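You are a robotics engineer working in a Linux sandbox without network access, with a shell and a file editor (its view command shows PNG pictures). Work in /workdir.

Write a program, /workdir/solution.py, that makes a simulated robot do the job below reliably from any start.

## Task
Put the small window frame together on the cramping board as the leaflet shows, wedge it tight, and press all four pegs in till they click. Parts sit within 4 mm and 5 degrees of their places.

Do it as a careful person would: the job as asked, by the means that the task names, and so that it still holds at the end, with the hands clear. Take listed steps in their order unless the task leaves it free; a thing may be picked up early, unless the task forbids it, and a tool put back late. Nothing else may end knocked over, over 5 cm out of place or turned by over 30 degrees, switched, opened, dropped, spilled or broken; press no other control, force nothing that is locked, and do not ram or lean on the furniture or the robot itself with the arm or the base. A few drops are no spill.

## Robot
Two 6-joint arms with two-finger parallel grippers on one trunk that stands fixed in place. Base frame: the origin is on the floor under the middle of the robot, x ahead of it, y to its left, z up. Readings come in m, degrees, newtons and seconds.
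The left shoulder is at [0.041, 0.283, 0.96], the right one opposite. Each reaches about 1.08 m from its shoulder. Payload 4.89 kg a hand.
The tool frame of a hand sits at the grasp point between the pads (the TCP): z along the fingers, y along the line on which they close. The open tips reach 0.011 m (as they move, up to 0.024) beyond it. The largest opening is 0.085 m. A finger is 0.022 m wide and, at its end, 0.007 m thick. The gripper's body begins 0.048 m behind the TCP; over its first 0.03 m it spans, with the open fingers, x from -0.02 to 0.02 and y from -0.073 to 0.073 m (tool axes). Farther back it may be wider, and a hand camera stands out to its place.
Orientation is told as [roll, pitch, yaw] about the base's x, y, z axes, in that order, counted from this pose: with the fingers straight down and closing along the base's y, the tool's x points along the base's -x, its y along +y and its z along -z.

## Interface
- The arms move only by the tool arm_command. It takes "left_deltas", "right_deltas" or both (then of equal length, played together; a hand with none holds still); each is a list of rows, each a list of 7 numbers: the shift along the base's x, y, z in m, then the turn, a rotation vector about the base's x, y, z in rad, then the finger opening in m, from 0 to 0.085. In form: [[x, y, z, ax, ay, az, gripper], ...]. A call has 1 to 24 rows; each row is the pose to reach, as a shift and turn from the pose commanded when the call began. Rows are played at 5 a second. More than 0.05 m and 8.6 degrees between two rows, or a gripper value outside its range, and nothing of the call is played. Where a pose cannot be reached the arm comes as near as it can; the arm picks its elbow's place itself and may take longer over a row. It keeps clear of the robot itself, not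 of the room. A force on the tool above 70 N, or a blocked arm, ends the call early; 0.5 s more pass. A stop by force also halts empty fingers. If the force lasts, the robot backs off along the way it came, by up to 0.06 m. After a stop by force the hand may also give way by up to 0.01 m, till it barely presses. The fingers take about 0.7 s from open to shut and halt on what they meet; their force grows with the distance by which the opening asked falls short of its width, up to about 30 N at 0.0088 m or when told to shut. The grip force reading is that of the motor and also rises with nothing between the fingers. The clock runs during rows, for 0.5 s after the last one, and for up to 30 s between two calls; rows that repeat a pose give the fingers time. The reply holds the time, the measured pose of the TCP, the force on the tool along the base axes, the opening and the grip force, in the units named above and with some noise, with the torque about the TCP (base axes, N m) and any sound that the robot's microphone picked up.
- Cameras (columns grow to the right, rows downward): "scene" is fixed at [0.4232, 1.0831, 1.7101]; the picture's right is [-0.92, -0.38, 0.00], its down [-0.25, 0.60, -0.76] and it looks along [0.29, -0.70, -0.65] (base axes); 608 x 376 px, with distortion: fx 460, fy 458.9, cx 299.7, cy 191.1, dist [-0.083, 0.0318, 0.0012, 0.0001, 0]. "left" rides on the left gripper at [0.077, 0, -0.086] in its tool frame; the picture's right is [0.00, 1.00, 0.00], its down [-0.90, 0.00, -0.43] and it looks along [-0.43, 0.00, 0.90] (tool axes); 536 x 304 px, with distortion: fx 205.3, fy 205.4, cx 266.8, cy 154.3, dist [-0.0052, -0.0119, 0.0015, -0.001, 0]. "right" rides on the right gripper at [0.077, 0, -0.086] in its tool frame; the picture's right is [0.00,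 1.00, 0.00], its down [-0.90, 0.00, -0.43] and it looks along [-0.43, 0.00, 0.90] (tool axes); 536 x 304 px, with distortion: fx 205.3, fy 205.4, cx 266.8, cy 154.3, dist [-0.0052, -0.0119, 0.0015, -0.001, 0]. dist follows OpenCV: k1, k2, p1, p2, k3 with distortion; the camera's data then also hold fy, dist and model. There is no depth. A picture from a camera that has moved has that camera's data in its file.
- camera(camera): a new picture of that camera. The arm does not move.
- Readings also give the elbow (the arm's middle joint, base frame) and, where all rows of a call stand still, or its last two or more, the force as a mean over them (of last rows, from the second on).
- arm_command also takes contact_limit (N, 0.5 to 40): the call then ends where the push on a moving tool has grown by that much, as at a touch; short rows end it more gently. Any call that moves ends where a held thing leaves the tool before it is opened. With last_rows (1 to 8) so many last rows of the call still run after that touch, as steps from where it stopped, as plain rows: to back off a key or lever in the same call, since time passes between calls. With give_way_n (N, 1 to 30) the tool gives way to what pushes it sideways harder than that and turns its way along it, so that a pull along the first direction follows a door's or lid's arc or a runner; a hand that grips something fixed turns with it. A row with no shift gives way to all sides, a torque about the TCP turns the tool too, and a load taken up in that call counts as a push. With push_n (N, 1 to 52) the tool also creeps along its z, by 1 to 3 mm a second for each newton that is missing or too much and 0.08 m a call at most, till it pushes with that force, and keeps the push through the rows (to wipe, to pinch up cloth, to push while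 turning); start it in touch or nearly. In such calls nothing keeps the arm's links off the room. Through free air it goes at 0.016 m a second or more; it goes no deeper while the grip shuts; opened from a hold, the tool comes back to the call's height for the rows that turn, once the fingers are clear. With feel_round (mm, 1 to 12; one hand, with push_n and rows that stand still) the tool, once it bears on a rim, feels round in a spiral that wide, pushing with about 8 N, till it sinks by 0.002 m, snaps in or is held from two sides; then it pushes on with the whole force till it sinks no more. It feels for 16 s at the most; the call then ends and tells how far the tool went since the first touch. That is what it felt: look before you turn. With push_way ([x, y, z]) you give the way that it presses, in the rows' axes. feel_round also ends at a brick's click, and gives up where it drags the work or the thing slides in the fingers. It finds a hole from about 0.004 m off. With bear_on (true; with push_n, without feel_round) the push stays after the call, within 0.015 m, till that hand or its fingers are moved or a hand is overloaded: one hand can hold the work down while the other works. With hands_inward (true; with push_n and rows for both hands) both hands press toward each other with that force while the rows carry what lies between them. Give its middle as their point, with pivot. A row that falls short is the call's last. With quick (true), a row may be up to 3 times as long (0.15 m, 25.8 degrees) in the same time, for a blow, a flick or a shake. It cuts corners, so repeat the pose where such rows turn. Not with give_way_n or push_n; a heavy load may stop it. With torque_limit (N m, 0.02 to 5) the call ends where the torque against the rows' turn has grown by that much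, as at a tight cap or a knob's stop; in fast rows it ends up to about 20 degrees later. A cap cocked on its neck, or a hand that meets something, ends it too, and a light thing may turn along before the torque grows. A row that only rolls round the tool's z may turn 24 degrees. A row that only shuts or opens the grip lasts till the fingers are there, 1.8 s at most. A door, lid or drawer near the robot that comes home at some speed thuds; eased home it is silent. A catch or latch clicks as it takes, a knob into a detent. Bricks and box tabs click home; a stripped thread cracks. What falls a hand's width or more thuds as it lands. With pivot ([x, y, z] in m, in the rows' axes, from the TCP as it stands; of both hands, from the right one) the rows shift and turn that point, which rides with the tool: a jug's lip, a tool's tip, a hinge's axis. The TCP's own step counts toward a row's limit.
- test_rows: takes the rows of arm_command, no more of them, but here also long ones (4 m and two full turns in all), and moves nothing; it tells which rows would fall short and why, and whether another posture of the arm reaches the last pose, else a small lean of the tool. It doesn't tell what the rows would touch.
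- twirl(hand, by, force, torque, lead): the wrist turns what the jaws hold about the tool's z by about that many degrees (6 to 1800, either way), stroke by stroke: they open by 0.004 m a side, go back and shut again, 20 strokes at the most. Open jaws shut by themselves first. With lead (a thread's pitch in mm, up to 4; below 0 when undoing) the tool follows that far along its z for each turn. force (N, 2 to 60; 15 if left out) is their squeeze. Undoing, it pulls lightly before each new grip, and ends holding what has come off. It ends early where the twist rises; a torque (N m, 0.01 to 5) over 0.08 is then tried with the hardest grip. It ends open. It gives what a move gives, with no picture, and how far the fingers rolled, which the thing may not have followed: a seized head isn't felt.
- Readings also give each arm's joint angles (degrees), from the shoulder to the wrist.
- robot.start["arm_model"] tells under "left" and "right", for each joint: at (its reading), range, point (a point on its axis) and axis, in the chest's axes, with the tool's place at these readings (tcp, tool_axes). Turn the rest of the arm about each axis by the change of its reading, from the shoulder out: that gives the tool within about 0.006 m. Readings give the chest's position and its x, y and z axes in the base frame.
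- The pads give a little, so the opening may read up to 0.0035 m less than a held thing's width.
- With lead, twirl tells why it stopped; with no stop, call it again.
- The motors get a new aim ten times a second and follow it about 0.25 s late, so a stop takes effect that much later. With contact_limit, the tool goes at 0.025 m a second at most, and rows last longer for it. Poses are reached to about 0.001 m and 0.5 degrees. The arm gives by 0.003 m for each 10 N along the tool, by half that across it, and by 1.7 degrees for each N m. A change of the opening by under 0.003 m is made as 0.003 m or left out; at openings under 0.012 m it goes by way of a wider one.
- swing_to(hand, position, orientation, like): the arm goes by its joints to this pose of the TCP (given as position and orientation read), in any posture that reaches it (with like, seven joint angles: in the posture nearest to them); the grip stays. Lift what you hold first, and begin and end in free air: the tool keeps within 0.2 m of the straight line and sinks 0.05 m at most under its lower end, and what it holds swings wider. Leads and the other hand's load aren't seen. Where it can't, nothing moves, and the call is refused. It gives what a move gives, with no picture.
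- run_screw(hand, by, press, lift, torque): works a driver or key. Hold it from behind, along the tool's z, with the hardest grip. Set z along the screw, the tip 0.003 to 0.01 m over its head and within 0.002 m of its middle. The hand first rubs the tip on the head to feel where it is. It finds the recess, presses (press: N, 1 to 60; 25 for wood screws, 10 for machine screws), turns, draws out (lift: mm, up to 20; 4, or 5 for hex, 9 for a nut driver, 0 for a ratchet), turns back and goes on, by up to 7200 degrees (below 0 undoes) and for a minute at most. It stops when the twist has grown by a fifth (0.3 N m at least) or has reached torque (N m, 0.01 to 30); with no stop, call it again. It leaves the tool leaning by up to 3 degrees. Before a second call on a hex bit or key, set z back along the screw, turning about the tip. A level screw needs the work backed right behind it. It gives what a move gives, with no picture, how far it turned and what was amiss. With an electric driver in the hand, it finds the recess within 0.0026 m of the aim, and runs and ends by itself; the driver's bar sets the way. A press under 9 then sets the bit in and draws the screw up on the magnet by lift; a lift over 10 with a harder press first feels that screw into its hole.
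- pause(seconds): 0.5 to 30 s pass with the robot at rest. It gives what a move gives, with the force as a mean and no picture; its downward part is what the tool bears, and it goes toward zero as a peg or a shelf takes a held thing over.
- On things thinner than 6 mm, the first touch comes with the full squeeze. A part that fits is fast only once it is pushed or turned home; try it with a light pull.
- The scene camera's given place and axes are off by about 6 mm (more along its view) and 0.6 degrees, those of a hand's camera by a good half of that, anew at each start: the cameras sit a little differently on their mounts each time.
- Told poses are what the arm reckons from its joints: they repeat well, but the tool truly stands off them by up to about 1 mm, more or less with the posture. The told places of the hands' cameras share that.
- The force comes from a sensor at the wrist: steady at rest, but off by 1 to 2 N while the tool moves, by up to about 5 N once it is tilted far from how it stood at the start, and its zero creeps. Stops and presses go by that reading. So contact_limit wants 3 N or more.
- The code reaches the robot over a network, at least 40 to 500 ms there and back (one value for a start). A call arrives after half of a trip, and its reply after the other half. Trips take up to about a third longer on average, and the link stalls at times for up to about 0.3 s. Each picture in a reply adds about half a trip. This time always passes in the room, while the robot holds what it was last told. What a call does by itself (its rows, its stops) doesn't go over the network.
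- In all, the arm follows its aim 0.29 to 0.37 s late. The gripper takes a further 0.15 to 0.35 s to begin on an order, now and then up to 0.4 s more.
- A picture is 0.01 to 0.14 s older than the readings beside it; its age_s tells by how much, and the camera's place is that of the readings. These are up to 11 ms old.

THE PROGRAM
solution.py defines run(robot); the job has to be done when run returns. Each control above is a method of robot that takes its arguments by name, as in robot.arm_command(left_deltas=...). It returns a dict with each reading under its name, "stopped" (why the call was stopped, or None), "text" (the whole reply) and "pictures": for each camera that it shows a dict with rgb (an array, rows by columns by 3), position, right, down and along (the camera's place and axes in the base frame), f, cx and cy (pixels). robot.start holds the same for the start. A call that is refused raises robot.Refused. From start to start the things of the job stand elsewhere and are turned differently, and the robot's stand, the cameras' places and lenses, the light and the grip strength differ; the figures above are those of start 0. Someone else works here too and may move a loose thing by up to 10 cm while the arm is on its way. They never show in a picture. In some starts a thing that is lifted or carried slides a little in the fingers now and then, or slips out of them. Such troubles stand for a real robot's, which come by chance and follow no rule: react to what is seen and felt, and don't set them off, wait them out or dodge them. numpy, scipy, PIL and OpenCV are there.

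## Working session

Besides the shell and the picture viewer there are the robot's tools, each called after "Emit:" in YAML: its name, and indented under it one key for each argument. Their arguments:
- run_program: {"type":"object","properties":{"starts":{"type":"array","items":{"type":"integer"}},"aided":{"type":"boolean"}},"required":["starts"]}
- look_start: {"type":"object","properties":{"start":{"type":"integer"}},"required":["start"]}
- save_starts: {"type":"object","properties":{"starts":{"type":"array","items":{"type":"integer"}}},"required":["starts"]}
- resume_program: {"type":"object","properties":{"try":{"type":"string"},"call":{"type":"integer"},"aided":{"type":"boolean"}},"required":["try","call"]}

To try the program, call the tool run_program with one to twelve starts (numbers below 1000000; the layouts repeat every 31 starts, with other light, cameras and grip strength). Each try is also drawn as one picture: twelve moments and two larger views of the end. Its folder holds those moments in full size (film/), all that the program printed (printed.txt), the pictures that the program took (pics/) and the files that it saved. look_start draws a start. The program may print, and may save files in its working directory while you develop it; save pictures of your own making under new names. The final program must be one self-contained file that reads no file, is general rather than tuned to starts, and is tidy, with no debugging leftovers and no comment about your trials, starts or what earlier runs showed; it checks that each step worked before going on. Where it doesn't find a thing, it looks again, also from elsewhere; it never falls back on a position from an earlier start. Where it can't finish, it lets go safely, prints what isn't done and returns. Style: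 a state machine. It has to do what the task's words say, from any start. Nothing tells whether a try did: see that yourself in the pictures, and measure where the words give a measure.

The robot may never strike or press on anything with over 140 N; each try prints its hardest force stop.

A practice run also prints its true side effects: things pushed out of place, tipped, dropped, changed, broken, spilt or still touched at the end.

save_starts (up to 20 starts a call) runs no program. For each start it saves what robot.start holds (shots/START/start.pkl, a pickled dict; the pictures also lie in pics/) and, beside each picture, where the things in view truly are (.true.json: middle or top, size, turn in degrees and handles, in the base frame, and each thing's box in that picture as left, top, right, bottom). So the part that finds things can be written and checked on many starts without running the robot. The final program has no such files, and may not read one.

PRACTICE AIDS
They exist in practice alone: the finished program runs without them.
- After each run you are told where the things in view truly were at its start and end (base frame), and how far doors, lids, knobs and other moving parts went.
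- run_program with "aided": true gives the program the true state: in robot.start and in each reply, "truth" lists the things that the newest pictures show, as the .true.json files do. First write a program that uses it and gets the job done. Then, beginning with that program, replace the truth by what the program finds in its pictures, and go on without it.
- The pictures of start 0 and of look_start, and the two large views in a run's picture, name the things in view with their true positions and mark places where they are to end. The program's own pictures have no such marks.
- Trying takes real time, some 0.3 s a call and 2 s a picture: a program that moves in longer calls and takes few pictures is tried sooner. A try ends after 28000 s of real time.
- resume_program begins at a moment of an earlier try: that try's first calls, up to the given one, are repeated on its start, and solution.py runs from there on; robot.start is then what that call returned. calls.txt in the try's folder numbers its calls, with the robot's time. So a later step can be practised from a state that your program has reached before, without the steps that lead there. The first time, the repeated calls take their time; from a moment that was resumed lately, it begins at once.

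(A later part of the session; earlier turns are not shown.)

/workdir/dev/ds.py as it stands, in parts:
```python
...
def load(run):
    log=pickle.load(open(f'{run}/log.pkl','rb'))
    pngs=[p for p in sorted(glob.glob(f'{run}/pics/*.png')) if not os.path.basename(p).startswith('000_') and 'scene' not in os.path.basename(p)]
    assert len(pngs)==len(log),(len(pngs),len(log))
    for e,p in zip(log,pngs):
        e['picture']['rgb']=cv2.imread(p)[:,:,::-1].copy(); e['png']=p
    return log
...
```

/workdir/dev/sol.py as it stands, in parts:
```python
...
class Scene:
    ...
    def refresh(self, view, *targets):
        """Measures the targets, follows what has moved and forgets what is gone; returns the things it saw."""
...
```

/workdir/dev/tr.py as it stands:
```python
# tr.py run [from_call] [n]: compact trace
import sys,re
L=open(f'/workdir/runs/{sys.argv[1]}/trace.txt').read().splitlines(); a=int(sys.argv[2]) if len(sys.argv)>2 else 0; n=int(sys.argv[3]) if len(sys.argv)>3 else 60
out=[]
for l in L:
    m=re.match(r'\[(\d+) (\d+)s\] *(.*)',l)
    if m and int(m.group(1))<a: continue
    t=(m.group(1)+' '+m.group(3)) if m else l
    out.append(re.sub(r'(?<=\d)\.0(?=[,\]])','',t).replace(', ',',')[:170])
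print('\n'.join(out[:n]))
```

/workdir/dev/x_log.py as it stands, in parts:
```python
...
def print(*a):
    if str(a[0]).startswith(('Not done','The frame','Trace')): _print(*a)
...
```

```bash
cd /workdir/dev && cat > /tmp/a.py <<'EOF'
import pickle,numpy as np
from collections import Counter
R=pickle.load(open('/tmp/refresh.pkl','rb'))
for r in R:
    r['ea']=np.inf if r['a'] is None else np.linalg.norm(r['a'][:3]); r['eb']=np.inf if r['b'] is None else np.linalg.norm(r['b'][:3])
good=[r for r in R if r['ea']<3]
print(len(good))
for sh in ('stile','rail','wedge','dog','peg','peg block'):
    print(sh)
    for lo,hi in ((-1,.2),(.2,.3),(.3,.4),(.4,.5),(.5,.6),(.6,.8),(.8,1.1)):
        g=[r for r in good if r['shape']==sh and lo<=r['el']<hi]
        if not g: continue
        lost=[r for r in g if r['s']<.35 and r['sh']>(.33 if r['up'] else .5)]
        ok=[r for r in g if r['s']>.55 and r['sh']>.2]
        bad=[r for r in ok if r['eb']>max(2.5,r['ea']+1)]
        auto=[r for r in bad if r['s']>r['s0']+.1]
        print('  el',lo,hi,'n',len(g),'lost',len(lost),'seen',len(ok),'corrupt if target',len(bad),'auto',len(auto),'med err',np.round(np.median([r['eb'] for r in ok]),2) if ok else None)
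print('false losses')
for r in good:
    if r['s']<.35 and r['sh']>(.33 if r['up'] else .5): print(r['run'],r['pic'],r['shape'],round(r['ea'],1),[round(float(r[k]),2) for k in ('s0','s','sh','el','dist','tilt')],r['up'],r['host'],r['n'])
print('auto corrupt')
for r in good:
    if r['s']>.55 and r['sh']>.2 and r['eb']>max(2.5,r['ea']+1) and r['s']>r['s0']+.1: print(r['run'],r['pic'],r['shape'],round(r['ea'],1),np.round(r['b'],1),[round(float(r[k]),2) for k in ('s0','s','sh','el','dist','tilt')],r['n'])
EOF
python /tmp/a.py
```

```text
9408
stile
  el -1 0.2 n 19 lost 0 seen 16 corrupt if target 5 auto 0 med err 2.31
  el 0.2 0.3 n 23 lost 1 seen 15 corrupt if target 2 auto 0 med err 1.46
  el 0.3 0.4 n 35 lost 1 seen 26 corrupt if target 2 auto 0 med err 1.69
  el 0.4 0.5 n 115 lost 0 seen 76 corrupt if target 2 auto 0 med err 1.39
  el 0.5 0.6 n 325 lost 3 seen 259 corrupt if target 2 auto 1 med err 1.16
  el 0.6 0.8 n 1190 lost 76 seen 951 corrupt if target 6 auto 1 med err 1.07
  el 0.8 1.1 n 643 lost 22 seen 545 corrupt if target 0 auto 0 med err 1.0
rail
  el -1 0.2 n 19 lost 0 seen 11 corrupt if target 7 auto 0 med err 20.76
  el 0.2 0.3 n 15 lost 0 seen 7 corrupt if target 4 auto 0 med err 6.72
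  el 0.3 0.4 n 16 lost 0 seen 12 corrupt if target 5 auto 1 med err 2.26
  el 0.4 0.5 n 70 lost 0 seen 41 corrupt if target 7 auto 1 med err 1.47
  el 0.5 0.6 n 343 lost 1 seen 221 corrupt if target 7 auto 0 med err 1.28
  el 0.6 0.8 n 846 lost 11 seen 616 corrupt if target 19 auto 1 med err 1.25
  el 0.8 1.1 n 803 lost 13 seen 658 corrupt if target 3 auto 0 med err 1.03
wedge
  el -1 0.2 n 1 lost 0 seen 0 corrupt if target 0 auto 0 med err None
  el 0.2 0.3 n 2 lost 0 seen 2 corrupt if target 0 auto 0 med err 1.98
  el 0.3 0.4 n 3 lost 0 seen 2 corrupt if target 0 auto 0 med err 2.71
  el 0.4 0.5 n 17 lost 0 seen 17 corrupt if target 5 auto 0 med err 2.29
  el 0.5 0.6 n 42 lost 2 seen 32 corrupt if target 0 auto 0 med err 1.58
  el 0.6 0.8 n 418 lost 31 seen 338 corrupt if target 2 auto 1 med err 1.21
  el 0.8 1.1 n 402 lost 29 seen 355 corrupt if target 1 auto 0 med err 0.98
dog
  el -1 0.2 n 7 lost 0 seen 7 corrupt if target 0 auto 0 med err 1.15
  el 0.2 0.3 n 10 lost 2 seen 7 corrupt if target 0 auto 0 med err 1.58
  el 0.3 0.4 n 5 lost 0 seen 5 corrupt if target 0 auto 0 med err 1.13
  el 0.4 0.5 n 30 lost 1 seen 26 corrupt if target 2 auto 2 med err 1.58
  el 0.5 0.6 n 116 lost 10 seen 87 corrupt if target 3 auto 1 med err 1.49
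  el 0.6 0.8 n 430 lost 35 seen 363 corrupt if target 2 auto 2 med err 1.27
  el 0.8 1.1 n 327 lost 25 seen 284 corrupt if target 41 auto 19 med err 1.65
peg
  el -1 0.2 n 5 lost 2 seen 3 corrupt if target 0 auto 0 med err 1.21
  el 0.2 0.3 n 15 lost 1 seen 11 corrupt if target 0 auto 0 med err 1.41
  el 0.3 0.4 n 36 lost 1 seen 34 corrupt if target 0 auto 0 med err 1.44
  el 0.4 0.5 n 188 lost 12 seen 146 corrupt if target 0 auto 0 med err 1.19
  el 0.5 0.6 n 418 lost 38 seen 324 corrupt if target 0 auto 0 med err 1.22
  el 0.6 0.8 n 884 lost 110 seen 701 corrupt if target 2 auto 1 med err 1.08
  el 0.8 1.1 n 534 lost 67 seen 428 corrupt if target 35 auto 15 med err 1.46
peg block
  el -1 0.2 n 3 lost 0 seen 2 corrupt if target 0 auto 0 med err 1.39
  el 0.2 0.3 n 6 lost 1 seen 4 corrupt if target 3 auto 0 med err 3.23
  el 0.3 0.4 n 11 lost 1 seen 9 corrupt if target 0 auto 0 med err 1.74
  el 0.4 0.5 n 69 lost 0 seen 54 corrupt if target 3 auto 0 med err 1.57
  el 0.5 0.6 n 188 lost 7 seen 170 corrupt if target 1 auto 0 med err 1.4
  el 0.6 0.8 n 511 lost 46 seen 418 corrupt if target 1 auto 0 med err 1.02
  el 0.8 1.1 n 268 lost 47 seen 195 corrupt if target 0 auto 0 med err 1.01
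false losses
018_start11 81 stile 2.7 [0.19, 0.31, 0.64, 0.55, 0.21, 20.17] False False 154
018_start15 60 peg 1.7 [0.1, 0.15, 0.53, 0.88, 0.22, -0.42] True True 58
018_start17 75 peg 0.7 [0.01, 0.12, 0.44, 0.83, 0.21, 4.93] True True 58
/018_start8 25 stile 2.3 [0.07, 0.09, 0.7, 0.78, 0.25, 4.64] False False 162
/018_start8 25 peg block 2.4 [0.09, 0.09, 0.98, 0.82, 0.23, 4.64] False False 198
/018_start8 25 peg 2.8 [0.04, 0.13, 0.46, 0.79, 0.2, 4.64] True True 56
/018_start8 25 peg 2.7 [0.02, 0.02, 0.56, 0.91, 0.18, 4.64] True True 58
/018_start8 25 peg 2.7 [0.04, 0.05, 0.47, 0.68, 0.23, 4.64] True True 58
/018_start8 25 peg 2.7 [0.04, 0.03, 0.48, 0.58, 0.26, 4.64] True True 58
/018_start8 26 stile 0.7 [0.03, 0.07, 0.71, 0.81, 0.26, 4.65] False False 173
/018_start8 26 peg block 1.0 [0.08, 0.08, 0.98, 0.83, 0.25, 4.65] False False 198
/018_start8 26 peg 1.5 [0.12, 0.13, 0.47, 0.8, 0.22, 4.65] True True 56
/018_start8 26 peg 1.3 [0.04, 0.1, 0.57, 0.9, 0.2, 4.65] True True 58
/018_start8 26 peg 1.4 [0.15, 0.14, 0.5, 0.7, 0.24, 4.65] True True 58
/018_start8 26 peg 1.3 [0.03, 0.08, 0.45, 0.61, 0.28, 4.65] True True 58
/018_start8 26 dog 1.7 [0.01, 0.17, 0.51, 0.65, 0.3, 4.65] True False 53
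/018_start8 27 rail 2.4 [0.04, 0.06, 0.83, 0.77, 0.24, 4.88] False False 232
/018_start8 27 rail 2.8 [0.08, 0.11, 0.84, 0.91, 0.21, 4.88] False False 168
/018_start8 30 stile 1.2 [0.07, 0.14, 0.52, 0.61, 0.3, 5.4] False False 126
/018_start8 30 stile 0.5 [0.08, 0.15, 0.62, 0.77, 0.26, 5.4] False False 156
/018_start8 30 rail 0.8 [0.04, 0.08, 0.84, 0.91, 0.2, 5.4] False False 167
/018_start8 31 stile 2.6 [0.02, 0.06, 0.63, 0.7, 0.25, 14.79] False False 151
/018_start8 31 rail 2.7 [0.08, 0.09, 0.83, 0.86, 0.19, 14.79] False False 180
/018_start8 33 stile 2.1 [0.03, 0.05, 0.83, 0.57, 0.26, 14.39] False False 197
/018_start8 33 stile 1.8 [0.07, 0.08, 0.62, 0.66, 0.24, 14.39] False False 144
/018_start8 33 rail 2.2 [0.03, 0.06, 0.7, 0.94, 0.19, 14.39] False False 149
/018_start8 34 rail 2.1 [0.1, 0.13, 0.83, 0.94, 0.2, 0.03] False False 161
/018_start8 34 peg 1.6 [0.02, 0.08, 0.33, 0.59, 0.28, 0.03] True True 39
/018_start8 37 rail 0.5 [0.07, 0.08, 0.83, 0.93, 0.2, 0.22] False False 161
/018_start8 37 rail 1.3 [0.09, 0.09, 0.62, 0.65, 0.3, 0.22] False False 174
/018_start8 37 peg block 1.7 [0.04, 0.06, 0.55, 0.63, 0.34, 0.22] False False 140
/018_start8 37 peg 2.3 [0.02, 0.02, 0.48, 0.56, 0.31, 0.22] True True 56
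/018_start8 37 peg 2.0 [0.05, 0.14, 0.43, 0.63, 0.28, 0.22] True True 58
/018_start8 37 peg 2.0 [0.04, 0.05, 0.48, 0.51, 0.34, 0.22] True True 58
/018_start8 38 rail 0.7 [0.1, 0.11, 0.83, 0.92, 0.18, -0.2] False False 161
/018_start8 38 rail 1.0 [0.11, 0.18, 0.58, 0.63, 0.28, -0.2] False False 167
/018_start8 38 peg block 1.0 [0.08, 0.11, 0.52, 0.6, 0.33, -0.2] False False 133
/018_start8 38 peg 1.0 [0.02, 0.02, 0.38, 0.55, 0.3, -0.2] True True 44
/018_start8 38 peg 1.1 [0.02, 0.02, 0.48, 0.6, 0.27, -0.2] True True 58
/018_start8 38 peg 1.4 [0.01, 0.01, 0.48, 0.47, 0.33, -0.2] True True 58
/018_start8 40 stile 2.1 [0.04, 0.06, 0.65, 0.7, 0.26, -0.33] False False 150
/018_start8 40 rail 1.4 [0.03, 0.03, 0.66, 0.98, 0.2, -0.33] False False 128
/018_start8 40 rail 1.6 [0.02, 0.03, 0.68, 0.68, 0.28, -0.33] False False 191
/018_start8 40 peg block 1.7 [0.03, 0.07, 0.88, 0.67, 0.32, -0.33] False False 231
/018_start8 40 peg 2.3 [0.14, 0.13, 0.47, 0.62, 0.28, -0.33] True True 56
/018_start8 40 peg 1.8 [0.06, 0.07, 0.48, 0.7, 0.25, -0.33] True True 58
/018_start8 40 peg 1.7 [0.17, 0.18, 0.47, 0.55, 0.32, -0.33] True True 56
/018_start8 41 stile 1.3 [0.07, 0.12, 0.78, 0.88, 0.2, 0.09] False False 114
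/018_start8 41 rail 1.6 [0.09, 0.14, 0.66, 0.72, 0.25, 0.09] False False 180
/018_start8 41 wedge 2.4 [0.02, 0.14, 0.81, 0.67, 0.29, 0.09] False False 110
/018_start8 41 wedge 0.2 [0.07, 0.11, 0.77, 0.55, 0.34, 0.09] False False 101
/018_start8 44 stile 1.4 [0.17, 0.26, 0.75, 0.88, 0.2, -0.1] False False 110
/018_start8 44 rail 0.8 [0.12, 0.15, 0.57, 0.91, 0.23, -0.1] False False 129
/018_start8 45 stile 1.3 [0.08, 0.14, 0.71, 0.88, 0.18, 0.24] False False 102
/018_start8 47 stile 1.6 [0.03, 0.05, 0.75, 0.88, 0.2, 0.25] False False 110
/018_start8 48 peg block 1.7 [0.02, 0.05, 0.57, 0.92, 0.18, 15.11] False False 98
/018_start8 48 dog 2.5 [0.0, 0.32, 0.69, 0.79, 0.19, 15.11] True False 97
/018_start8 48 dog 1.5 [0.12, 0.13, 0.73, 0.66, 0.24, 15.11] True False 110
/018_start8 49 dog 2.4 [0.07, 0.15, 0.55, 0.77, 0.14, 15.09] True False 66
/018_start8 49 dog 1.6 [0.08, 0.27, 0.75, 0.53, 0.2, 15.09] True False 114
/018_start8 50 peg block 0.6 [0.04, 0.05, 0.64, 0.8, 0.31, 0.2] False False 131
/018_start8 50 peg 0.9 [0.07, 0.09, 0.45, 0.65, 0.29, 0.2] True True 49
/018_start8 50 peg 0.9 [0.0, 0.1, 0.44, 0.73, 0.26, 0.2] True True 58
/018_start8 51 stile 1.4 [0.09, 0.11, 0.76, 0.76, 0.25, 4.81] False False 173
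/018_start8 51 peg block 1.5 [0.06, 0.08, 0.99, 0.76, 0.29, 4.81] False False 203
/018_start8 51 peg 2.0 [0.04, 0.12, 0.44, 0.71, 0.26, 4.81] True True 56
/018_start8 51 peg 1.8 [0.03, 0.04, 0.48, 0.81, 0.23, 4.81] True True 58
/018_start8 51 peg 1.8 [0.03, 0.04, 0.47, 0.63, 0.29, 4.81] True True 58
/018_start8 51 peg 2.3 [0.14, 0.14, 0.47, 0.55, 0.32, 4.81] True True 58
/018_start8 52 stile 1.3 [0.02, 0.02, 0.61, 0.81, 0.28, 4.86] False False 129
/018_start8 53 stile 0.5 [0.13, 0.18, 0.62, 0.76, 0.28, -0.2] False False 157
/018_start8 53 stile 0.7 [0.11, 0.12, 0.57, 0.83, 0.25, -0.2] False False 118
/018_start8 53 peg block 0.5 [0.07, 0.07, 0.99, 0.82, 0.27, -0.2] False False 248
/018_start8 53 peg 1.0 [0.06, 0.09, 0.49, 0.79, 0.24, -0.2] True True 56
/018_start8 53 peg 0.8 [0.03, 0.04, 0.53, 0.89, 0.22, -0.2] True True 58
/018_start8 53 peg 1.1 [0.3, 0.31, 0.49, 0.7, 0.27, -0.2] True True 58
/018_start8 53 peg 0.8 [0.2, 0.21, 0.46, 0.63, 0.3, -0.2] True True 55
/018_start8 54 stile 0.8 [0.06, 0.09, 0.67, 0.78, 0.25, 20.16] False False 141
/018_start8 54 dog 2.1 [0.01, 0.02, 0.35, 0.54, 0.35, 20.16] True False 47
/018_start8 57 stile 1.4 [0.05, 0.09, 0.68, 0.7, 0.24, 10.13] False False 157
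/018_start8 57 stile 1.7 [0.06, 0.07, 0.57, 0.83, 0.18, 10.13] False False 86
/018_start8 60 stile 1.8 [0.07, 0.12, 0.83, 0.76, 0.27, -0.13] False False 191
/018_start8 60 peg 2.0 [0.0, 0.0, 0.47, 0.6, 0.31, -0.13] True True 56
/018_start8 60 peg 2.0 [0.01, 0.0, 0.45, 0.55, 0.33, -0.13] True True 58
/018_start8 63 dog 1.4 [0.07, 0.19, 0.72, 0.71, 0.19, 24.99] True False 106
/018_start8 64 dog 1.6 [0.07, 0.12, 0.51, 0.67, 0.14, 25.23] True False 74
/018_start8 66 stile 1.8 [0.07, 0.08, 0.81, 0.56, 0.21, 25.24] False False 169
/018_start8 66 dog 1.9 [0.01, 0.01, 0.37, 0.7, 0.19, 25.24] True True 68
/018_start8 68 dog 1.9 [0.22, 0.28, 0.54, 0.82, 0.12, -0.02] False False 61
/018_start8 70 peg block 1.4 [0.09, 0.12, 0.62, 0.67, 0.31, 0.27] False False 147
/018_start8 70 peg 1.8 [0.1, 0.18, 0.44, 0.63, 0.28, 0.27] True True 56
/018_start8 70 peg 1.7 [0.01, 0.09, 0.45, 0.64, 0.28, 0.27] True True 58
/018_start8 71 peg 1.6 [0.02, 0.04, 0.78, 0.81, 0.24, -44.95] True True 58
/018_start8 73 peg block 2.8 [0.06, 0.15, 0.61, 0.74, 0.32, -0.03] False False 147
/018_start8 75 peg block 1.1 [0.03, 0.05, 0.74, 0.76, 0.29, 0.06] False False 170
/018_start8 75 peg 1.4 [0.03, 0.05, 0.47, 0.73, 0.26, 0.06] True True 56
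/018_start8 75 peg 1.4 [0.02, 0.03, 0.5, 0.74, 0.25, 0.06] True True 58
/018_start8 75 peg 1.5 [0.01, 0.02, 0.52, 0.69, 0.27, 0.06] True True 58
/018_start8 78 peg block 1.6 [0.1, 0.19, 0.54, 0.75, 0.32, -0.19] False False 129
/018_start8 78 peg 1.6 [0.12, 0.1, 0.44, 0.67, 0.28, -0.19] True True 50
/018_start8 78 peg 1.8 [0.26, 0.3, 0.47, 0.67, 0.28, -0.19] True True 58
/018_start8 81 stile 1.4 [0.11, 0.14, 0.86, 0.75, 0.27, -0.07] False False 194
/018_start8 81 peg block 1.0 [0.11, 0.16, 0.61, 0.64, 0.34, -0.07] False False 137
/018_start8 81 peg 1.5 [0.01, 0.02, 0.5, 0.6, 0.31, -0.07] True True 56
/018_start8 81 peg 1.5 [0.16, 0.16, 0.48, 0.55, 0.33, -0.07] True True 58
/018_start8 81 dog 1.4 [0.03, 0.13, 0.46, 0.58, 0.32, -0.07] True True 68
/018_start8 84 peg block 1.2 [0.09, 0.13, 0.54, 0.64, 0.31, -0.27] False False 128
/018_start8 84 peg 1.7 [0.1, 0.11, 0.47, 0.59, 0.27, -0.27] True True 56
/018_start8 84 peg 1.7 [0.01, 0.1, 0.5, 0.56, 0.28, -0.27] True True 58
/018_start8 84 peg 1.5 [0.06, 0.05, 0.48, 0.52, 0.3, -0.27] True True 58
/018_start8 84 dog 0.9 [0.13, 0.23, 0.9, 0.94, 0.21, -0.27] False False 132
/018_start8 87 dog 1.5 [0.1, 0.16, 0.9, 0.95, 0.22, -0.07] False False 132
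/018_start8 88 dog 0.4 [0.23, 0.28, 0.75, 0.89, 0.19, -45.03] False False 112
/018_start8 89 dog 1.1 [0.09, 0.13, 0.62, 0.92, 0.14, -45.2] False False 83
/018_start8 90 stile 1.0 [0.05, 0.14, 0.8, 0.26, 0.23, 44.86] False False 137
/018_start8 90 peg block 0.7 [0.03, 0.04, 0.68, 0.28, 0.36, 44.86] False False 150
/018_start8 90 peg 1.2 [0.02, 0.02, 0.46, 0.16, 0.32, 44.86] True True 52
/018_start8 90 peg 1.1 [0.03, 0.02, 0.47, 0.18, 0.3, 44.86] True True 53
/018_start8 90 dog 0.9 [0.06, 0.06, 0.43, 0.22, 0.26, 44.86] True True 64
/018_start8 91 stile 1.9 [0.07, 0.1, 0.92, 0.34, 0.26, 44.77] False False 175
/018_start8 91 peg block 0.6 [0.06, 0.06, 0.77, 0.32, 0.38, 44.77] False False 191
/018_start8 91 peg 1.5 [0.04, 0.12, 0.45, 0.25, 0.32, 44.77] True True 55
/018_start8 91 dog 1.3 [0.05, 0.09, 0.43, 0.29, 0.28, 44.77] True True 65
/018_start8 91 dog 1.3 [0.05, 0.04, 0.37, 0.46, 0.19, 44.77] True True 67
/018_start8 92 stile 1.5 [0.03, 0.09, 0.51, 0.81, 0.14, 14.87] False False 71
/018_start8 93 stile 0.8 [0.11, 0.14, 0.71, 0.65, 0.22, 14.88] False False 172
/018_start8 93 peg block 1.6 [0.1, 0.11, 0.55, 0.57, 0.38, 14.88] False False 112
/018_start8 94 wedge 0.2 [0.05, 0.04, 1.0, 0.94, 0.2, 0.27] False False 83
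/018_start8 96 dog 1.6 [0.07, 0.1, 0.36, 0.97, 0.13, 0.16] True True 33
/018_start8 97 stile 1.2 [0.04, 0.06, 0.6, 0.89, 0.2, 0.31] False False 124
/018_start8 97 wedge 2.0 [0.03, 0.24, 1.0, 0.94, 0.19, 0.31] False False 83
/018_start8 97 dog 1.8 [0.14, 0.22, 0.39, 0.72, 0.24, 0.31] True True 67
/018_start8 98 stile 1.6 [0.09, 0.15, 0.82, 0.62, 0.22, 4.82] False False 169
/018_start8 98 wedge 0.9 [0.03, 0.21, 1.0, 0.83, 0.2, 4.82] False False 145
/018_start8 98 dog 2.1 [0.01, 0.01, 0.48, 0.72, 0.22, 4.82] True True 56
/018_start8 98 dog 2.1 [0.01, 0.13, 0.37, 0.74, 0.21, 4.82] True True 67
/018_start8 99 wedge 1.8 [0.02, 0.05, 0.68, 0.7, 0.13, 4.85] False False 84
/018_start8 99 dog 1.2 [0.02, 0.15, 0.37, 0.78, 0.12, 4.85] True True 56
/018_start8 100 wedge 1.7 [0.04, 0.05, 0.58, 0.7, 0.13, 4.83] False False 84
/018_start8 100 dog 1.6 [0.01, 0.07, 0.39, 0.79, 0.12, 4.83] True True 56
/018_start8 101 wedge 1.8 [0.02, 0.05, 0.68, 0.7, 0.13, 4.83] False False 84
/018_start8 101 dog 2.3 [0.09, 0.11, 0.4, 0.8, 0.12, 4.83] True True 56
/018_start8 102 wedge 1.8 [0.03, 0.08, 0.59, 0.69, 0.13, 4.85] False False 83
/018_start8 103 stile 1.8 [0.04, 0.08, 0.74, 0.75, 0.22, 4.81] False False 143
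/018_start8 103 wedge 1.2 [0.07, 0.11, 0.85, 0.85, 0.2, 4.81] False False 111
/018_start8 103 dog 2.5 [0.0, 0.01, 0.4, 0.91, 0.2, 4.81] True True 56
/018_start8 105 wedge 2.2 [0.05, 0.34, 0.61, 0.92, 0.14, 0.03] False False 58
/018_start8 107 peg block 0.4 [0.05, 0.11, 0.63, 0.74, 0.3, -0.17] False False 161
/018_start8 107 peg 1.4 [0.01, 0.01, 0.5, 0.66, 0.26, -0.17] True True 58
/018_start8 107 peg 1.1 [0.01, 0.07, 0.77, 0.69, 0.25, -0.17] True True 58
/018_start8 107 dog 0.7 [0.03, 0.16, 0.37, 0.73, 0.24, -0.17] True True 68
/018_start8 108 wedge 1.3 [0.12, 0.19, 1.0, 0.83, 0.19, 5.07] False False 145
/018_start8 108 dog 1.4 [0.05, 0.09, 0.48, 0.73, 0.21, 5.07] True True 67
/018_start8 109 wedge 2.5 [0.02, 0.03, 0.67, 0.7, 0.13, 5.07] False False 82
/018_start8 109 dog 2.8 [0.03, 0.03, 0.47, 0.79, 0.12, 5.07] True True 66
/018_start8 110 dog 2.6 [0.07, 0.06, 0.39, 0.79, 0.12, 5.07] True True 56
/018_start8 111 wedge 0.8 [0.1, 0.1, 0.69, 0.69, 0.13, 5.07] False False 85
< truncated lines 208-505 >
...018_start8 250 peg 2.2 [0.09, 0.12, 0.91, 0.9, 0.22, 15.14] False False 90
/018_start8 251 rail 2.1 [0.01, 0.03, 0.54, 0.52, 0.34, 20.2] False False 152
/018_start8 251 peg block 1.5 [0.09, 0.21, 0.89, 0.53, 0.35, 20.2] False False 233
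/018_start8 251 wedge 1.6 [0.03, 0.08, 0.79, 0.6, 0.28, 20.2] False False 111
/018_start8 251 dog 2.0 [0.09, 0.05, 0.43, 0.56, 0.27, 20.2] True True 68
/018_start8 251 peg 1.8 [0.06, 0.2, 0.93, 0.88, 0.22, 20.2] False False 112
/018_start8 252 peg block 1.4 [0.08, 0.07, 1.0, 0.74, 0.29, -0.05] False False 225
/018_start8 252 wedge 1.5 [0.0, 0.18, 0.52, 0.7, 0.31, -0.05] False False 53
/018_start8 252 peg 1.9 [0.26, 0.35, 1.0, 0.97, 0.23, -0.05] False False 100
/018_start8 253 rail 2.3 [0.03, 0.02, 0.53, 0.62, 0.33, 0.15] False False 144
/018_start8 253 peg block 1.9 [0.08, 0.12, 0.6, 0.74, 0.32, 0.15] False False 131
/018_start8 253 wedge 1.9 [0.03, 0.12, 0.72, 0.68, 0.3, 0.15] False False 120
/018_start8 253 dog 2.1 [0.12, 0.2, 0.34, 0.63, 0.3, 0.15] True True 68
/018_start8 253 peg 2.4 [0.33, 0.34, 0.92, 0.97, 0.23, 0.15] False False 91
/018_start8 254 rail 2.4 [0.04, 0.18, 0.59, 0.8, 0.27, -0.12] False False 167
/018_start8 254 peg block 1.9 [0.04, 0.05, 0.54, 0.64, 0.34, -0.12] False False 137
/018_start8 254 wedge 1.3 [0.04, 0.06, 1.0, 0.63, 0.32, -0.12] False False 114
/018_start8 254 wedge 2.0 [0.05, 0.05, 0.87, 0.89, 0.22, -0.12] False False 122
/018_start8 254 dog 1.8 [0.09, 0.2, 0.45, 0.58, 0.32, -0.12] True True 68
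/018_start8 254 dog 2.0 [0.07, 0.01, 0.4, 0.9, 0.22, -0.12] True True 67
/018_start8 254 peg 2.1 [0.07, 0.2, 0.93, 0.9, 0.25, -0.12] False False 103
/018_start8 257 peg block 0.6 [0.02, 0.07, 0.97, 0.88, 0.23, 0.09] False False 227
/018_start8 257 peg 0.8 [0.09, 0.09, 0.4, 0.56, 0.29, 0.09] True True 48
/018_start8 258 peg 0.8 [0.06, 0.07, 1.0, 0.75, 0.3, -4.94] False False 107
/018_start8 259 stile 0.2 [0.13, 0.12, 0.58, 0.76, 0.27, 0.0] False False 147
/018_start8 259 peg block 0.5 [0.08, 0.12, 1.0, 0.81, 0.27, 0.0] False False 251
/018_start8 259 peg 0.3 [0.0, 0.05, 0.44, 0.78, 0.22, 0.0] True True 48
/018_start8 259 peg 0.4 [0.2, 0.28, 0.38, 0.49, 0.33, 0.0] True True 48
/018_start8 260 peg block 1.4 [0.11, 0.11, 0.98, 0.79, 0.27, -0.11] False False 250
/018_start8 261 wedge 2.1 [0.03, 0.2, 0.67, 0.89, 0.24, -0.19] False False 85
/018_start8 261 dog 2.8 [0.12, 0.16, 0.39, 0.84, 0.23, -0.19] True True 64
/018_start8 264 peg block 2.1 [0.03, 0.04, 0.51, 0.95, 0.2, 15.07] False False 90
/018_start8 265 peg 1.5 [0.0, 0.07, 0.45, 0.67, 0.23, 10.04] True True 48
/018_start8 265 stile 2.7 [0.09, 0.24, 0.52, 0.83, 0.18, 10.04] False False 82
/018_start8 268 stile 1.7 [0.02, 0.02, 0.58, 0.77, 0.25, 19.83] False False 134
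/018_start8 268 peg 2.0 [0.01, 0.01, 0.41, 0.82, 0.17, 19.83] True True 48
/018_start8 272 stile 1.5 [0.07, 0.14, 0.55, 0.74, 0.16, 30.11] False False 131
/018_start8 272 peg 1.8 [0.01, 0.11, 0.39, 0.78, 0.15, 30.11] True True 48
/018_start8 272 peg 1.2 [0.01, 0.01, 0.4, 0.57, 0.19, 30.11] True True 48
/018_start8 273 wedge 0.7 [0.04, 0.05, 0.88, 0.89, 0.21, 5.13] False False 111
/018_start8 273 dog 0.2 [0.14, 0.14, 0.53, 0.94, 0.2, 5.13] True True 65
/018_start8 275 stile 1.9 [0.02, 0.08, 0.52, 0.74, 0.28, 0.43] False False 133
/018_start8 275 peg 1.7 [0.02, 0.02, 0.41, 0.77, 0.22, 0.43] True True 48
/018_start8 276 peg 1.1 [0.05, 0.07, 0.47, 0.88, 0.16, 20.2] True True 48
/018_start8 277 wedge 1.4 [0.04, 0.05, 0.67, 0.68, 0.3, 0.23] False False 98
/018_start8 277 dog 2.1 [0.06, 0.15, 0.35, 0.62, 0.3, 0.23] True True 68
/018_start8 278 peg 0.8 [0.05, 0.06, 0.4, 0.55, 0.29, 0.23] True True 48
/018_start8 290 peg block 1.2 [0.08, 0.26, 0.86, 0.66, 0.31, 15.24] False False 212
/018_start8 290 peg 1.7 [0.21, 0.29, 0.92, 0.9, 0.22, 15.24] False False 89
/018_start8 291 peg block 1.4 [0.05, 0.1, 0.89, 0.53, 0.35, 20.28] False False 233
/018_start8 291 wedge 1.5 [0.08, 0.07, 0.68, 0.61, 0.28, 20.28] False False 100
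/018_start8 291 dog 1.5 [0.07, 0.13, 0.45, 0.56, 0.27, 20.28] True True 68
/018_start8 291 peg 1.9 [0.09, 0.12, 0.93, 0.88, 0.22, 20.28] False False 112
/018_start8 292 peg block 1.5 [0.08, 0.08, 0.99, 0.73, 0.29, -0.18] False False 225
/018_start8 292 peg 1.7 [0.02, 0.06, 1.0, 0.97, 0.23, -0.18] False False 100
/018_start8 293 peg block 0.9 [0.02, 0.09, 0.55, 0.75, 0.32, 0.03] False False 130
/018_start8 293 wedge 1.0 [0.06, 0.06, 0.57, 0.68, 0.3, 0.03] False False 109
/018_start8 293 dog 1.0 [0.01, 0.04, 0.36, 0.63, 0.3, 0.03] True True 68
/018_start8 293 peg 1.4 [0.01, 0.09, 0.92, 0.98, 0.23, 0.03] False False 91
/018_start8 294 peg block 1.5 [0.1, 0.11, 0.56, 0.64, 0.34, -0.2] False False 140
/018_start8 294 wedge 0.7 [0.02, 0.05, 0.78, 0.63, 0.33, -0.2] False False 114
/018_start8 294 wedge 1.5 [0.03, 0.21, 0.75, 0.89, 0.22, -0.2] False False 111
/018_start8 294 dog 1.4 [0.01, 0.07, 0.35, 0.58, 0.32, -0.2] True True 68
/018_start8 294 dog 1.6 [0.2, 0.19, 0.48, 0.9, 0.22, -0.2] True True 67
/018_start8 294 peg 2.0 [0.0, 0.03, 0.92, 0.9, 0.25, -0.2] False False 103
/018_start8 294 stile 1.9 [0.04, 0.07, 0.64, 0.75, 0.27, -0.2] False False 138
/018_start8 295 peg block 1.2 [0.04, 0.03, 0.97, 0.88, 0.23, -0.15] False False 227
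/018_start8 295 peg 1.0 [0.05, 0.08, 0.42, 0.56, 0.29, -0.15] True True 48
/018_start8 296 peg 1.8 [0.11, 0.2, 0.94, 0.75, 0.3, -4.98] False False 107
/018_start8 297 stile 2.0 [0.08, 0.12, 0.51, 0.75, 0.28, -0.09] False False 145
/018_start8 297 peg block 1.4 [0.03, 0.07, 1.0, 0.81, 0.27, -0.09] False False 251
/018_start8 297 peg 2.0 [0.07, 0.19, 0.44, 0.78, 0.22, -0.09] True True 48
/018_start8 297 peg 2.0 [0.07, 0.08, 0.38, 0.49, 0.33, -0.09] True True 47
/018_start8 298 peg block 1.3 [0.04, 0.04, 0.98, 0.79, 0.27, -0.12] False False 250
/018_start8 299 wedge 2.4 [0.09, 0.14, 0.57, 0.89, 0.24, -0.16] False False 84
/018_start8 299 wedge 2.6 [0.03, 0.04, 0.85, 0.92, 0.22, -0.16] False False 112
/018_start8 299 dog 3.0 [0.06, 0.08, 0.44, 0.84, 0.23, -0.16] True True 62
/018_start8 299 dog 2.8 [0.05, 0.05, 0.48, 0.93, 0.21, -0.16] True True 67
/018_start8 299 stile 2.4 [0.08, 0.15, 0.63, 0.81, 0.22, -0.16] False False 135
/018_start8 300 peg block 0.4 [0.04, 0.07, 0.52, 0.95, 0.2, 14.98] False False 88
/018_start8 301 stile 1.1 [0.15, 0.15, 0.6, 0.7, 0.23, 10.0] False False 149
/018_start8 301 peg 1.5 [0.01, 0.0, 0.4, 0.67, 0.23, 10.0] True True 48
/018_start8 302 stile 0.4 [0.03, 0.06, 0.61, 0.77, 0.25, 19.84] False False 132
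/018_start8 302 peg 0.4 [0.05, 0.04, 0.41, 0.82, 0.17, 19.84] True True 48
/018_start8 304 stile 1.5 [0.03, 0.05, 0.55, 0.74, 0.16, 29.99] False False 130
/018_start8 304 peg 1.8 [0.12, 0.12, 0.4, 0.77, 0.15, 29.99] True True 47
/018_start8 304 peg 1.3 [0.08, 0.08, 0.4, 0.58, 0.19, 29.99] True True 48
/018_start8 305 wedge 0.6 [0.06, 0.08, 0.74, 0.89, 0.21, 4.82] False False 112
/018_start8 305 dog 1.6 [0.02, 0.03, 0.42, 0.94, 0.2, 4.82] True True 64
/018_start8 307 stile 1.6 [0.11, 0.09, 0.56, 0.74, 0.28, 0.47] False False 132
/018_start8 307 peg 1.3 [0.0, 0.05, 0.36, 0.77, 0.22, 0.47] True True 48
/018_start8 308 peg 0.4 [0.01, 0.01, 0.45, 0.88, 0.16, 20.18] True True 48
/018_start8 309 dog 2.5 [0.1, 0.13, 0.45, 0.62, 0.3, 0.12] True True 68
/018_start8 310 peg 0.5 [0.11, 0.11, 0.42, 0.55, 0.29, 0.11] True True 48
/018_start8 324 peg block 2.0 [0.1, 0.09, 0.81, 0.66, 0.31, 15.25] False False 209
/018_start8 324 peg 0.6 [0.13, 0.17, 0.93, 0.9, 0.22, 15.25] False False 90
/018_start8 325 peg block 2.2 [0.03, 0.04, 0.9, 0.53, 0.35, 20.19] False False 232
/018_start8 325 wedge 2.2 [0.03, 0.07, 0.7, 0.61, 0.28, 20.19] False False 100
/018_start8 325 dog 2.4 [0.06, 0.11, 0.37, 0.57, 0.27, 20.19] True True 68
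/018_start8 325 peg 2.7 [0.01, 0.03, 0.93, 0.88, 0.22, 20.19] False False 112
/018_start8 326 peg block 0.9 [0.03, 0.06, 0.98, 0.73, 0.29, -0.16] False False 227
/018_start8 326 peg 1.3 [0.07, 0.08, 1.0, 0.97, 0.23, -0.16] False False 100
/018_start8 327 peg block 1.0 [0.02, 0.03, 0.62, 0.75, 0.31, 0.07] False False 134
/018_start8 327 wedge 0.8 [0.07, 0.12, 0.61, 0.68, 0.3, 0.07] False False 108
/018_start8 327 dog 0.5 [0.05, 0.13, 0.45, 0.63, 0.3, 0.07] True True 68
/018_start8 327 peg 1.1 [0.01, 0.17, 0.93, 0.98, 0.23, 0.07] False False 91
/018_start8 328 peg block 1.1 [0.04, 0.07, 0.52, 0.64, 0.34, -0.19] False False 141
/018_start8 328 wedge 0.9 [0.04, 0.23, 0.83, 0.63, 0.33, -0.19] False False 113
/018_start8 328 wedge 1.4 [0.06, 0.17, 0.59, 0.89, 0.22, -0.19] False False 112
/018_start8 328 dog 1.5 [0.02, 0.03, 0.39, 0.57, 0.32, -0.19] True True 59
/018_start8 328 dog 1.5 [0.02, 0.06, 0.48, 0.9, 0.22, -0.19] True True 67
/018_start8 328 peg 1.5 [0.0, 0.18, 0.92, 0.9, 0.25, -0.19] False False 103
/018_start8 328 stile 1.6 [0.03, 0.06, 0.6, 0.75, 0.27, -0.19] False False 136
/018_start8 329 peg block 0.9 [0.05, 0.06, 1.0, 0.88, 0.23, 0.05] False False 227
/018_start8 329 peg 1.1 [0.02, 0.12, 0.38, 0.56, 0.29, 0.05] True True 48
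/018_start8 332 peg 2.0 [0.09, 0.31, 0.95, 0.75, 0.3, -5.07] False False 108
/018_start8 333 stile 0.7 [0.17, 0.18, 0.59, 0.76, 0.28, -0.22] False False 146
/018_start8 333 peg block 0.8 [0.04, 0.08, 1.0, 0.81, 0.27, -0.22] False False 251
/018_start8 333 peg 1.0 [0.02, 0.11, 0.46, 0.78, 0.22, -0.22] True True 48
/018_start8 333 peg 0.6 [0.09, 0.21, 0.43, 0.49, 0.33, -0.22] True True 48
/018_start8 334 peg block 1.1 [0.03, 0.1, 0.98, 0.79, 0.27, 0.11] False False 252
/018_start8 335 wedge 0.8 [0.06, 0.14, 0.62, 0.89, 0.24, 0.07] False False 87
/018_start8 335 wedge 1.2 [0.03, 0.06, 0.59, 0.92, 0.21, 0.07] False False 112
/018_start8 335 dog 1.4 [0.23, 0.22, 0.39, 0.84, 0.23, 0.07] True True 64
/018_start8 335 dog 1.4 [0.02, 0.03, 0.49, 0.93, 0.21, 0.07] True True 67
/018_start8 335 stile 1.5 [0.05, 0.06, 0.64, 0.81, 0.22, 0.07] False False 134
/018_start8 336 peg block 0.8 [0.08, 0.11, 0.52, 0.95, 0.2, 14.73] False False 90
/018_start8 337 stile 2.2 [0.06, 0.07, 0.6, 0.71, 0.23, 9.86] False False 145
/018_start8 337 peg 2.4 [0.0, 0.13, 0.42, 0.67, 0.23, 9.86] True True 48
/018_start8 337 stile 2.9 [0.03, 0.11, 0.55, 0.83, 0.18, 9.86] False False 82
/018_start8 338 stile 1.6 [0.03, 0.02, 0.61, 0.76, 0.25, 19.86] False False 134
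/018_start8 338 peg 1.9 [0.02, 0.03, 0.4, 0.81, 0.17, 19.86] True True 48
/018_start8 340 stile 0.8 [0.06, 0.08, 0.57, 0.74, 0.16, 29.83] False False 128
/018_start8 340 peg 0.8 [0.03, 0.09, 0.42, 0.78, 0.15, 29.83] True True 47
/018_start8 340 peg 0.8 [0.01, 0.01, 0.4, 0.58, 0.19, 29.83] True True 48
/018_start8 341 wedge 1.2 [0.06, 0.13, 0.64, 0.89, 0.21, 4.92] False False 111
/018_start8 341 dog 1.9 [0.11, 0.12, 0.53, 0.94, 0.2, 4.92] True True 66
/018_start8 343 stile 0.7 [0.1, 0.12, 0.51, 0.74, 0.28, 0.29] False False 132
/018_start8 343 peg 0.5 [0.1, 0.1, 0.41, 0.77, 0.22, 0.29] True True 48
/018_start8 344 peg 1.0 [0.03, 0.03, 0.47, 0.88, 0.16, 20.17] True True 48
/018_start8 345 dog 1.6 [0.02, 0.06, 0.41, 0.62, 0.3, 0.39] True True 64
/018_start8 346 peg 1.3 [0.0, 0.08, 0.45, 0.55, 0.29, 0.39] True True 48
auto corrupt
016_start13 103 dog 1.7 [ 0.5  0.8 -5.9  0. ] [0.65, 0.95, 0.28, 0.99, 0.18, 0.02] 24
016_start13 109 dog 1.4 [ 0.4  0.4 -5.1  0. ] [0.47, 0.71, 0.27, 0.98, 0.18, 0.41] 24
016_start13 114 dog 2.4 [ 0.6  0.4 -8.3  0. ] [0.68, 0.88, 0.22, 0.99, 0.22, 0.23] 18
016_start16 23 peg 1.0 [-0.3 -0.5 -2.7  0. ] [0.75, 0.88, 0.48, 0.85, 0.19, -0.07] 56
016_start16 23 peg 0.9 [-0.9 -0.1 -4.   0. ] [0.5, 0.91, 0.41, 0.95, 0.18, -0.07] 27
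016_start16 23 dog 2.7 [-0.9 -4.1 -0.   0. ] [0.39, 0.7, 0.46, 0.78, 0.25, -0.07] 79
/016_start2 21 dog 2.1 [-0.5  3.5 -0.   0. ] [0.69, 0.83, 0.25, 0.58, 0.34, 0.02] 37
/016_start2 60 dog 1.1 [ 1.  -0.3 -4.2  0. ] [0.46, 0.87, 0.27, 0.98, 0.13, 0.17] 32
/016_start2 90 dog 1.7 [ 1.2  0.5 -3.1  0. ] [0.76, 0.92, 0.27, 0.98, 0.18, 0.46] 24
/016_start2 96 dog 2.0 [ 1.3  0.6 -3.4  0. ] [0.65, 0.79, 0.26, 0.97, 0.18, -0.09] 24
/016_start3 23 dog 1.5 [ 0.8  2.5 -0.   0. ] [0.74, 0.84, 0.69, 0.79, 0.22, -0.13] 98
/016_start3 56 dog 2.7 [ 2.1  0.6 -3.9  0. ] [0.71, 0.86, 0.27, 0.97, 0.13, -0.16] 24
/016_start3 65 dog 2.3 [ 1.7  0.6 -5.7  0. ] [0.93, 1.03, 0.27, 0.98, 0.18, 5.36] 24
/016_start3 77 peg 2.3 [ 2.3 -0.3 -3.5  0. ] [0.64, 0.86, 0.46, 0.84, 0.19, 4.58] 58
/016_start3 95 dog 2.1 [ 1.   1.  -8.1  0. ] [0.72, 0.95, 0.28, 1.0, 0.21, 5.13] 20
/016_start3 96 dog 2.2 [ 0.7  1.1 -8.2  0. ] [0.5, 0.67, 0.26, 0.99, 0.22, -0.06] 22
/016_start6 21 rail 1.4 [ 2.  -2.   0.   0.5] [0.78, 0.89, 0.32, 0.48, 0.32, 15.2] 90
/016_start6 92 dog 1.7 [ 0.9  0.4 -2.7  0. ] [0.75, 0.85, 0.26, 0.98, 0.19, 0.44] 24
/016_start7 66 dog 2.4 [ 0.3  1.5 -4.4  0. ] [0.6, 0.8, 0.26, 0.96, 0.17, 9.77] 24
/016_start7 106 dog 2.0 [ 0.3  1.3 -5.9  0. ] [0.95, 1.07, 0.31, 0.99, 0.18, -0.33] 24
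/016_start7 111 dog 1.8 [ 0.6  1.1 -5.1  0. ] [0.73, 0.97, 0.28, 0.99, 0.18, -0.42] 24
/017_start1 37 dog 1.6 [-1.1  4.  -0.   0. ] [0.75, 0.91, 0.25, 0.46, 0.27, 4.86] 35
/017_start1 65 dog 2.0 [ 0.9  0.7 -5.6  0. ] [0.79, 0.94, 0.27, 0.99, 0.19, -0.08] 24
/017_start1 91 dog 1.2 [ 0.6  0.4 -4.2  0. ] [0.6, 0.83, 0.26, 0.96, 0.17, 0.52] 24
017_start16 23 peg 0.4 [-0.4  0.2 -3.5  0. ] [0.49, 0.86, 0.41, 0.95, 0.18, -0.08] 24
018_start10 34 stile 1.0 [5.6 0.1 0.  0.1] [0.77, 1.0, 0.36, 0.67, 0.22, -0.02] 76
018_start12 54 peg 1.4 [-1.3  0.4 -5.   0. ] [0.6, 0.98, 0.48, 1.0, 0.1, 9.99] 24
018_start12 81 dog 1.6 [-0.6  0.2 -3.2  0. ] [0.75, 0.92, 0.28, 0.94, 0.17, 15.04] 29
018_start14 57 peg 1.6 [-1.5  0.2 -2.7  0. ] [0.5, 0.61, 0.31, 0.77, 0.25, -0.21] 36
018_start14 122 dog 0.6 [ 0.1  0.1 -2.5  0. ] [0.63, 0.74, 0.3, 0.95, 0.21, -0.06] 32
018_start15 58 peg 2.5 [-0.8 -2.2 10.5  0. ] [0.33, 0.64, 0.54, 0.98, 0.2, -0.14] 10
018_start15 59 peg 1.3 [ 0.1  1.1 -2.4  0. ] [0.73, 0.98, 0.48, 0.87, 0.22, -0.38] 58
018_start15 66 peg 1.6 [-0.   1.3 -3.   0. ] [0.79, 0.92, 0.27, 0.93, 0.18, 14.77] 26
018_start15 98 peg 1.4 [-0.7 -0.9  7.3  0. ] [0.18, 0.86, 0.58, 0.98, 0.2, 0.04] 12
018_start15 98 peg 1.5 [-0.9 -0.8 -3.8  0. ] [0.61, 0.92, 0.42, 1.0, 0.19, 0.04] 24
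018_start15 132 peg 1.1 [-0.7 -0.7 -4.6  0. ] [0.8, 0.99, 0.42, 1.0, 0.19, 0.07] 24
018_start15 164 peg 1.0 [-0.7 -0.6  6.4  0. ] [0.3, 0.94, 0.43, 0.98, 0.2, -0.01] 12
018_start16 24 peg 0.6 [-0.5  0.3 -2.9  0. ] [0.81, 0.91, 0.55, 0.93, 0.2, 0.13] 58
018_start16 24 dog 2.1 [-3.1 -1.3 -0.   0. ] [0.57, 0.75, 0.6, 0.8, 0.27, 0.13] 93
018_start17 121 peg 0.5 [ 0.5 -0.1 -2.9  0. ] [0.61, 0.81, 0.41, 0.98, 0.17, 14.78] 24
/018_start4 61 dog 1.9 [-1.8  2.6 -0.   0. ] [1.03, 1.16, 0.47, 0.48, 0.33, 20.22] 68
/018_start4 63 rail 1.4 [-2.6  1.5 -0.  -0.6] [0.55, 0.86, 0.24, 0.38, 0.28, 20.33] 65
/018_start4 159 stile 1.8 [-1.7  2.5 -0.  -0.4] [0.86, 0.97, 0.3, 0.52, 0.28, 0.38] 76
/018_start4 159 rail 1.0 [-2.3  2.  -0.   0. ] [0.69, 0.91, 0.35, 0.61, 0.27, 0.38] 89
/018_start4 170 peg 1.8 [-1.   0.9 -5.2  0. ] [0.87, 0.98, 0.41, 0.98, 0.2, 0.03] 24
/018_start8 265 wedge 1.5 [-2.7 -9.8  0.4  0.2] [0.04, 0.63, 0.29, 0.78, 0.22, 10.04] 45
```

```bash
cd /workdir/dev && export OMP_NUM_THREADS=1 && sed -i "s|sorted(glob.glob(f'{run}/pics/\*.png'))|sorted(glob.glob(f'{run}/pics/*.png'),key=lambda p:int(os.path.basename(p).split('_')[0]))|" ds.py && python t_refresh.py && python /tmp/a.py | sed -n '/^false losses/,/^auto corrupt/p' | head -30; python /tmp/a.py | head -25
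```

```text
9766
false losses
018_start11 81 stile 2.7 [0.19, 0.31, 0.64, 0.55, 0.21, 20.17] False False 154
018_start15 60 peg 1.7 [0.1, 0.15, 0.53, 0.88, 0.22, -0.42] True True 58
018_start17 75 peg 0.7 [0.01, 0.12, 0.44, 0.83, 0.21, 4.93] True True 58
auto corrupt
9449
stile
  el -1 0.2 n 18 lost 0 seen 17 corrupt if target 6 auto 1 med err 2.32
  el 0.2 0.3 n 23 lost 0 seen 17 corrupt if target 3 auto 0 med err 1.59
  el 0.3 0.4 n 34 lost 0 seen 26 corrupt if target 2 auto 0 med err 1.69
  el 0.4 0.5 n 116 lost 0 seen 78 corrupt if target 2 auto 0 med err 1.41
  el 0.5 0.6 n 326 lost 1 seen 292 corrupt if target 3 auto 1 med err 1.19
  el 0.6 0.8 n 1193 lost 0 seen 1077 corrupt if target 6 auto 1 med err 1.12
  el 0.8 1.1 n 646 lost 0 seen 621 corrupt if target 0 auto 0 med err 1.06
rail
  el -1 0.2 n 19 lost 0 seen 13 corrupt if target 9 auto 1 med err 20.76
  el 0.2 0.3 n 15 lost 0 seen 9 corrupt if target 6 auto 0 med err 6.72
  el 0.3 0.4 n 16 lost 0 seen 13 corrupt if target 5 auto 1 med err 1.83
  el 0.4 0.5 n 69 lost 0 seen 46 corrupt if target 8 auto 1 med err 1.44
  el 0.5 0.6 n 347 lost 0 seen 246 corrupt if target 8 auto 0 med err 1.32
  el 0.6 0.8 n 846 lost 0 seen 681 corrupt if target 19 auto 1 med err 1.24
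  el 0.8 1.1 n 805 lost 0 seen 742 corrupt if target 3 auto 0 med err 1.01
wedge
  el 0.2 0.3 n 2 lost 0 seen 2 corrupt if target 0 auto 0 med err 1.98
  el 0.3 0.4 n 3 lost 0 seen 2 corrupt if target 0 auto 0 med err 2.71
  el 0.4 0.5 n 17 lost 0 seen 17 corrupt if target 5 auto 0 med err 2.29
  el 0.5 0.6 n 41 lost 0 seen 37 corrupt if target 0 auto 0 med err 1.55
  el 0.6 0.8 n 420 lost 0 seen 391 corrupt if target 1 auto 0 med err 1.15
  el 0.8 1.1 n 406 lost 0 seen 395 corrupt if target 2 auto 1 med err 1.0
dog
```

```bash
cd /workdir/dev && cat > /tmp/b.py <<'EOF'
import pickle,numpy as np
R=pickle.load(open('/tmp/refresh.pkl','rb'))
for r in R:
    r['ea']=np.inf if r['a'] is None else np.linalg.norm(r['a'][:3])
def key(r): return (r['shape'],'up' if r['up'] else 'flat','host' if r['host'] else '', 'high' if r['shape']=='peg' and r['z']>.785 else '')
for k in sorted({key(r) for r in R}):
    g=[r for r in R if key(r)==k and r['ea']<3 and r['sh']>.2 and (r['up'] or r['el']>.42)]
    gone=[r for r in R if key(r)==k and r['ea']>12 and r['sh']>.33 and (r['up'] or r['el']>.42)]
    if g: print(k,len(g),np.round(np.percentile([r['s'] for r in g],[0,1,5,25,50]),2),'gone',len(gone),np.round(np.percentile([r['s'] for r in gone],[25,50,75,100]),2) if gone else '')
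EOF
python /tmp/b.py; cd ..; python dev/tr.py 018_start17 279 16
```

```text
('dog', 'flat', '', '') 89 [0.55 0.68 0.78 0.9  0.94] gone 58 [0.55 0.62 0.69 0.88]
('dog', 'up', '', '') 295 [0.62 0.72 0.83 0.95 1.04] gone 0 
('dog', 'up', 'host', '') 490 [0.45 0.6  0.74 0.88 0.97] gone 0 
('peg', 'flat', '', '') 47 [0.54 0.55 0.57 0.69 0.74] gone 13 [0.19 0.29 0.7  0.88]
('peg', 'up', 'host', '') 1468 [0.12 0.63 0.79 0.87 0.91] gone 0 
('peg', 'up', 'host', 'high') 396 [0.53 0.62 0.68 0.77 0.85] gone 0 
('peg block', 'flat', '', '') 986 [0.61 0.79 0.87 0.93 0.96] gone 0 
('rail', 'flat', '', '') 1754 [0.19 0.39 0.7  0.89 0.93] gone 1 [0.07 0.07 0.07 0.07]
('stile', 'flat', '', '') 2060 [0.31 0.72 0.84 0.94 0.97] gone 16 [0.21 0.24 0.28 0.47]
('wedge', 'flat', '', '') 843 [0.32 0.67 0.79 0.91 0.95] gone 5 [0.09 0.12 0.13 0.14]
279 DROP dog [0.062,-0.323,0.085] bottom 0.817 -> [([0.07,-0.349,0.032],122,0)]
279 TROUBLE the part slipped from the fingers
279 recover left dog pic 75
280 search left dog pic 75
283 lost peg [0.933,-0.344,0.772] (0.12,0.44) pic 75
287 found dog [0.925,-0.329,0.794] [0,0,1] 1.02 pic 77
291 confirm dog [0.925,-0.329,0.794] 1.02
293 found peg [0.934,-0.344,0.772] [0,-0,1] 0.81 pic 80
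297 confirm peg [0.934,-0.344,0.772] 0.0
299 found peg [0.933,-0.344,0.772] [0,-0,1] 0.73 pic 83
303 confirm peg [0.933,-0.344,0.772] 0.0
305 found peg [0.933,-0.344,0.773] [0,-0,1] 0.67 pic 86
309 confirm peg [0.933,-0.344,0.773] 0.0
315 found peg [1.097,-0.176,0.745] [0.08,-1,0] 0.79 pic 91
319 confirm peg [1.098,-0.175,0.745] 0.0
323 found peg [1.098,-0.178,0.745] [0.06,-1,0] 0.67 pic 95
```

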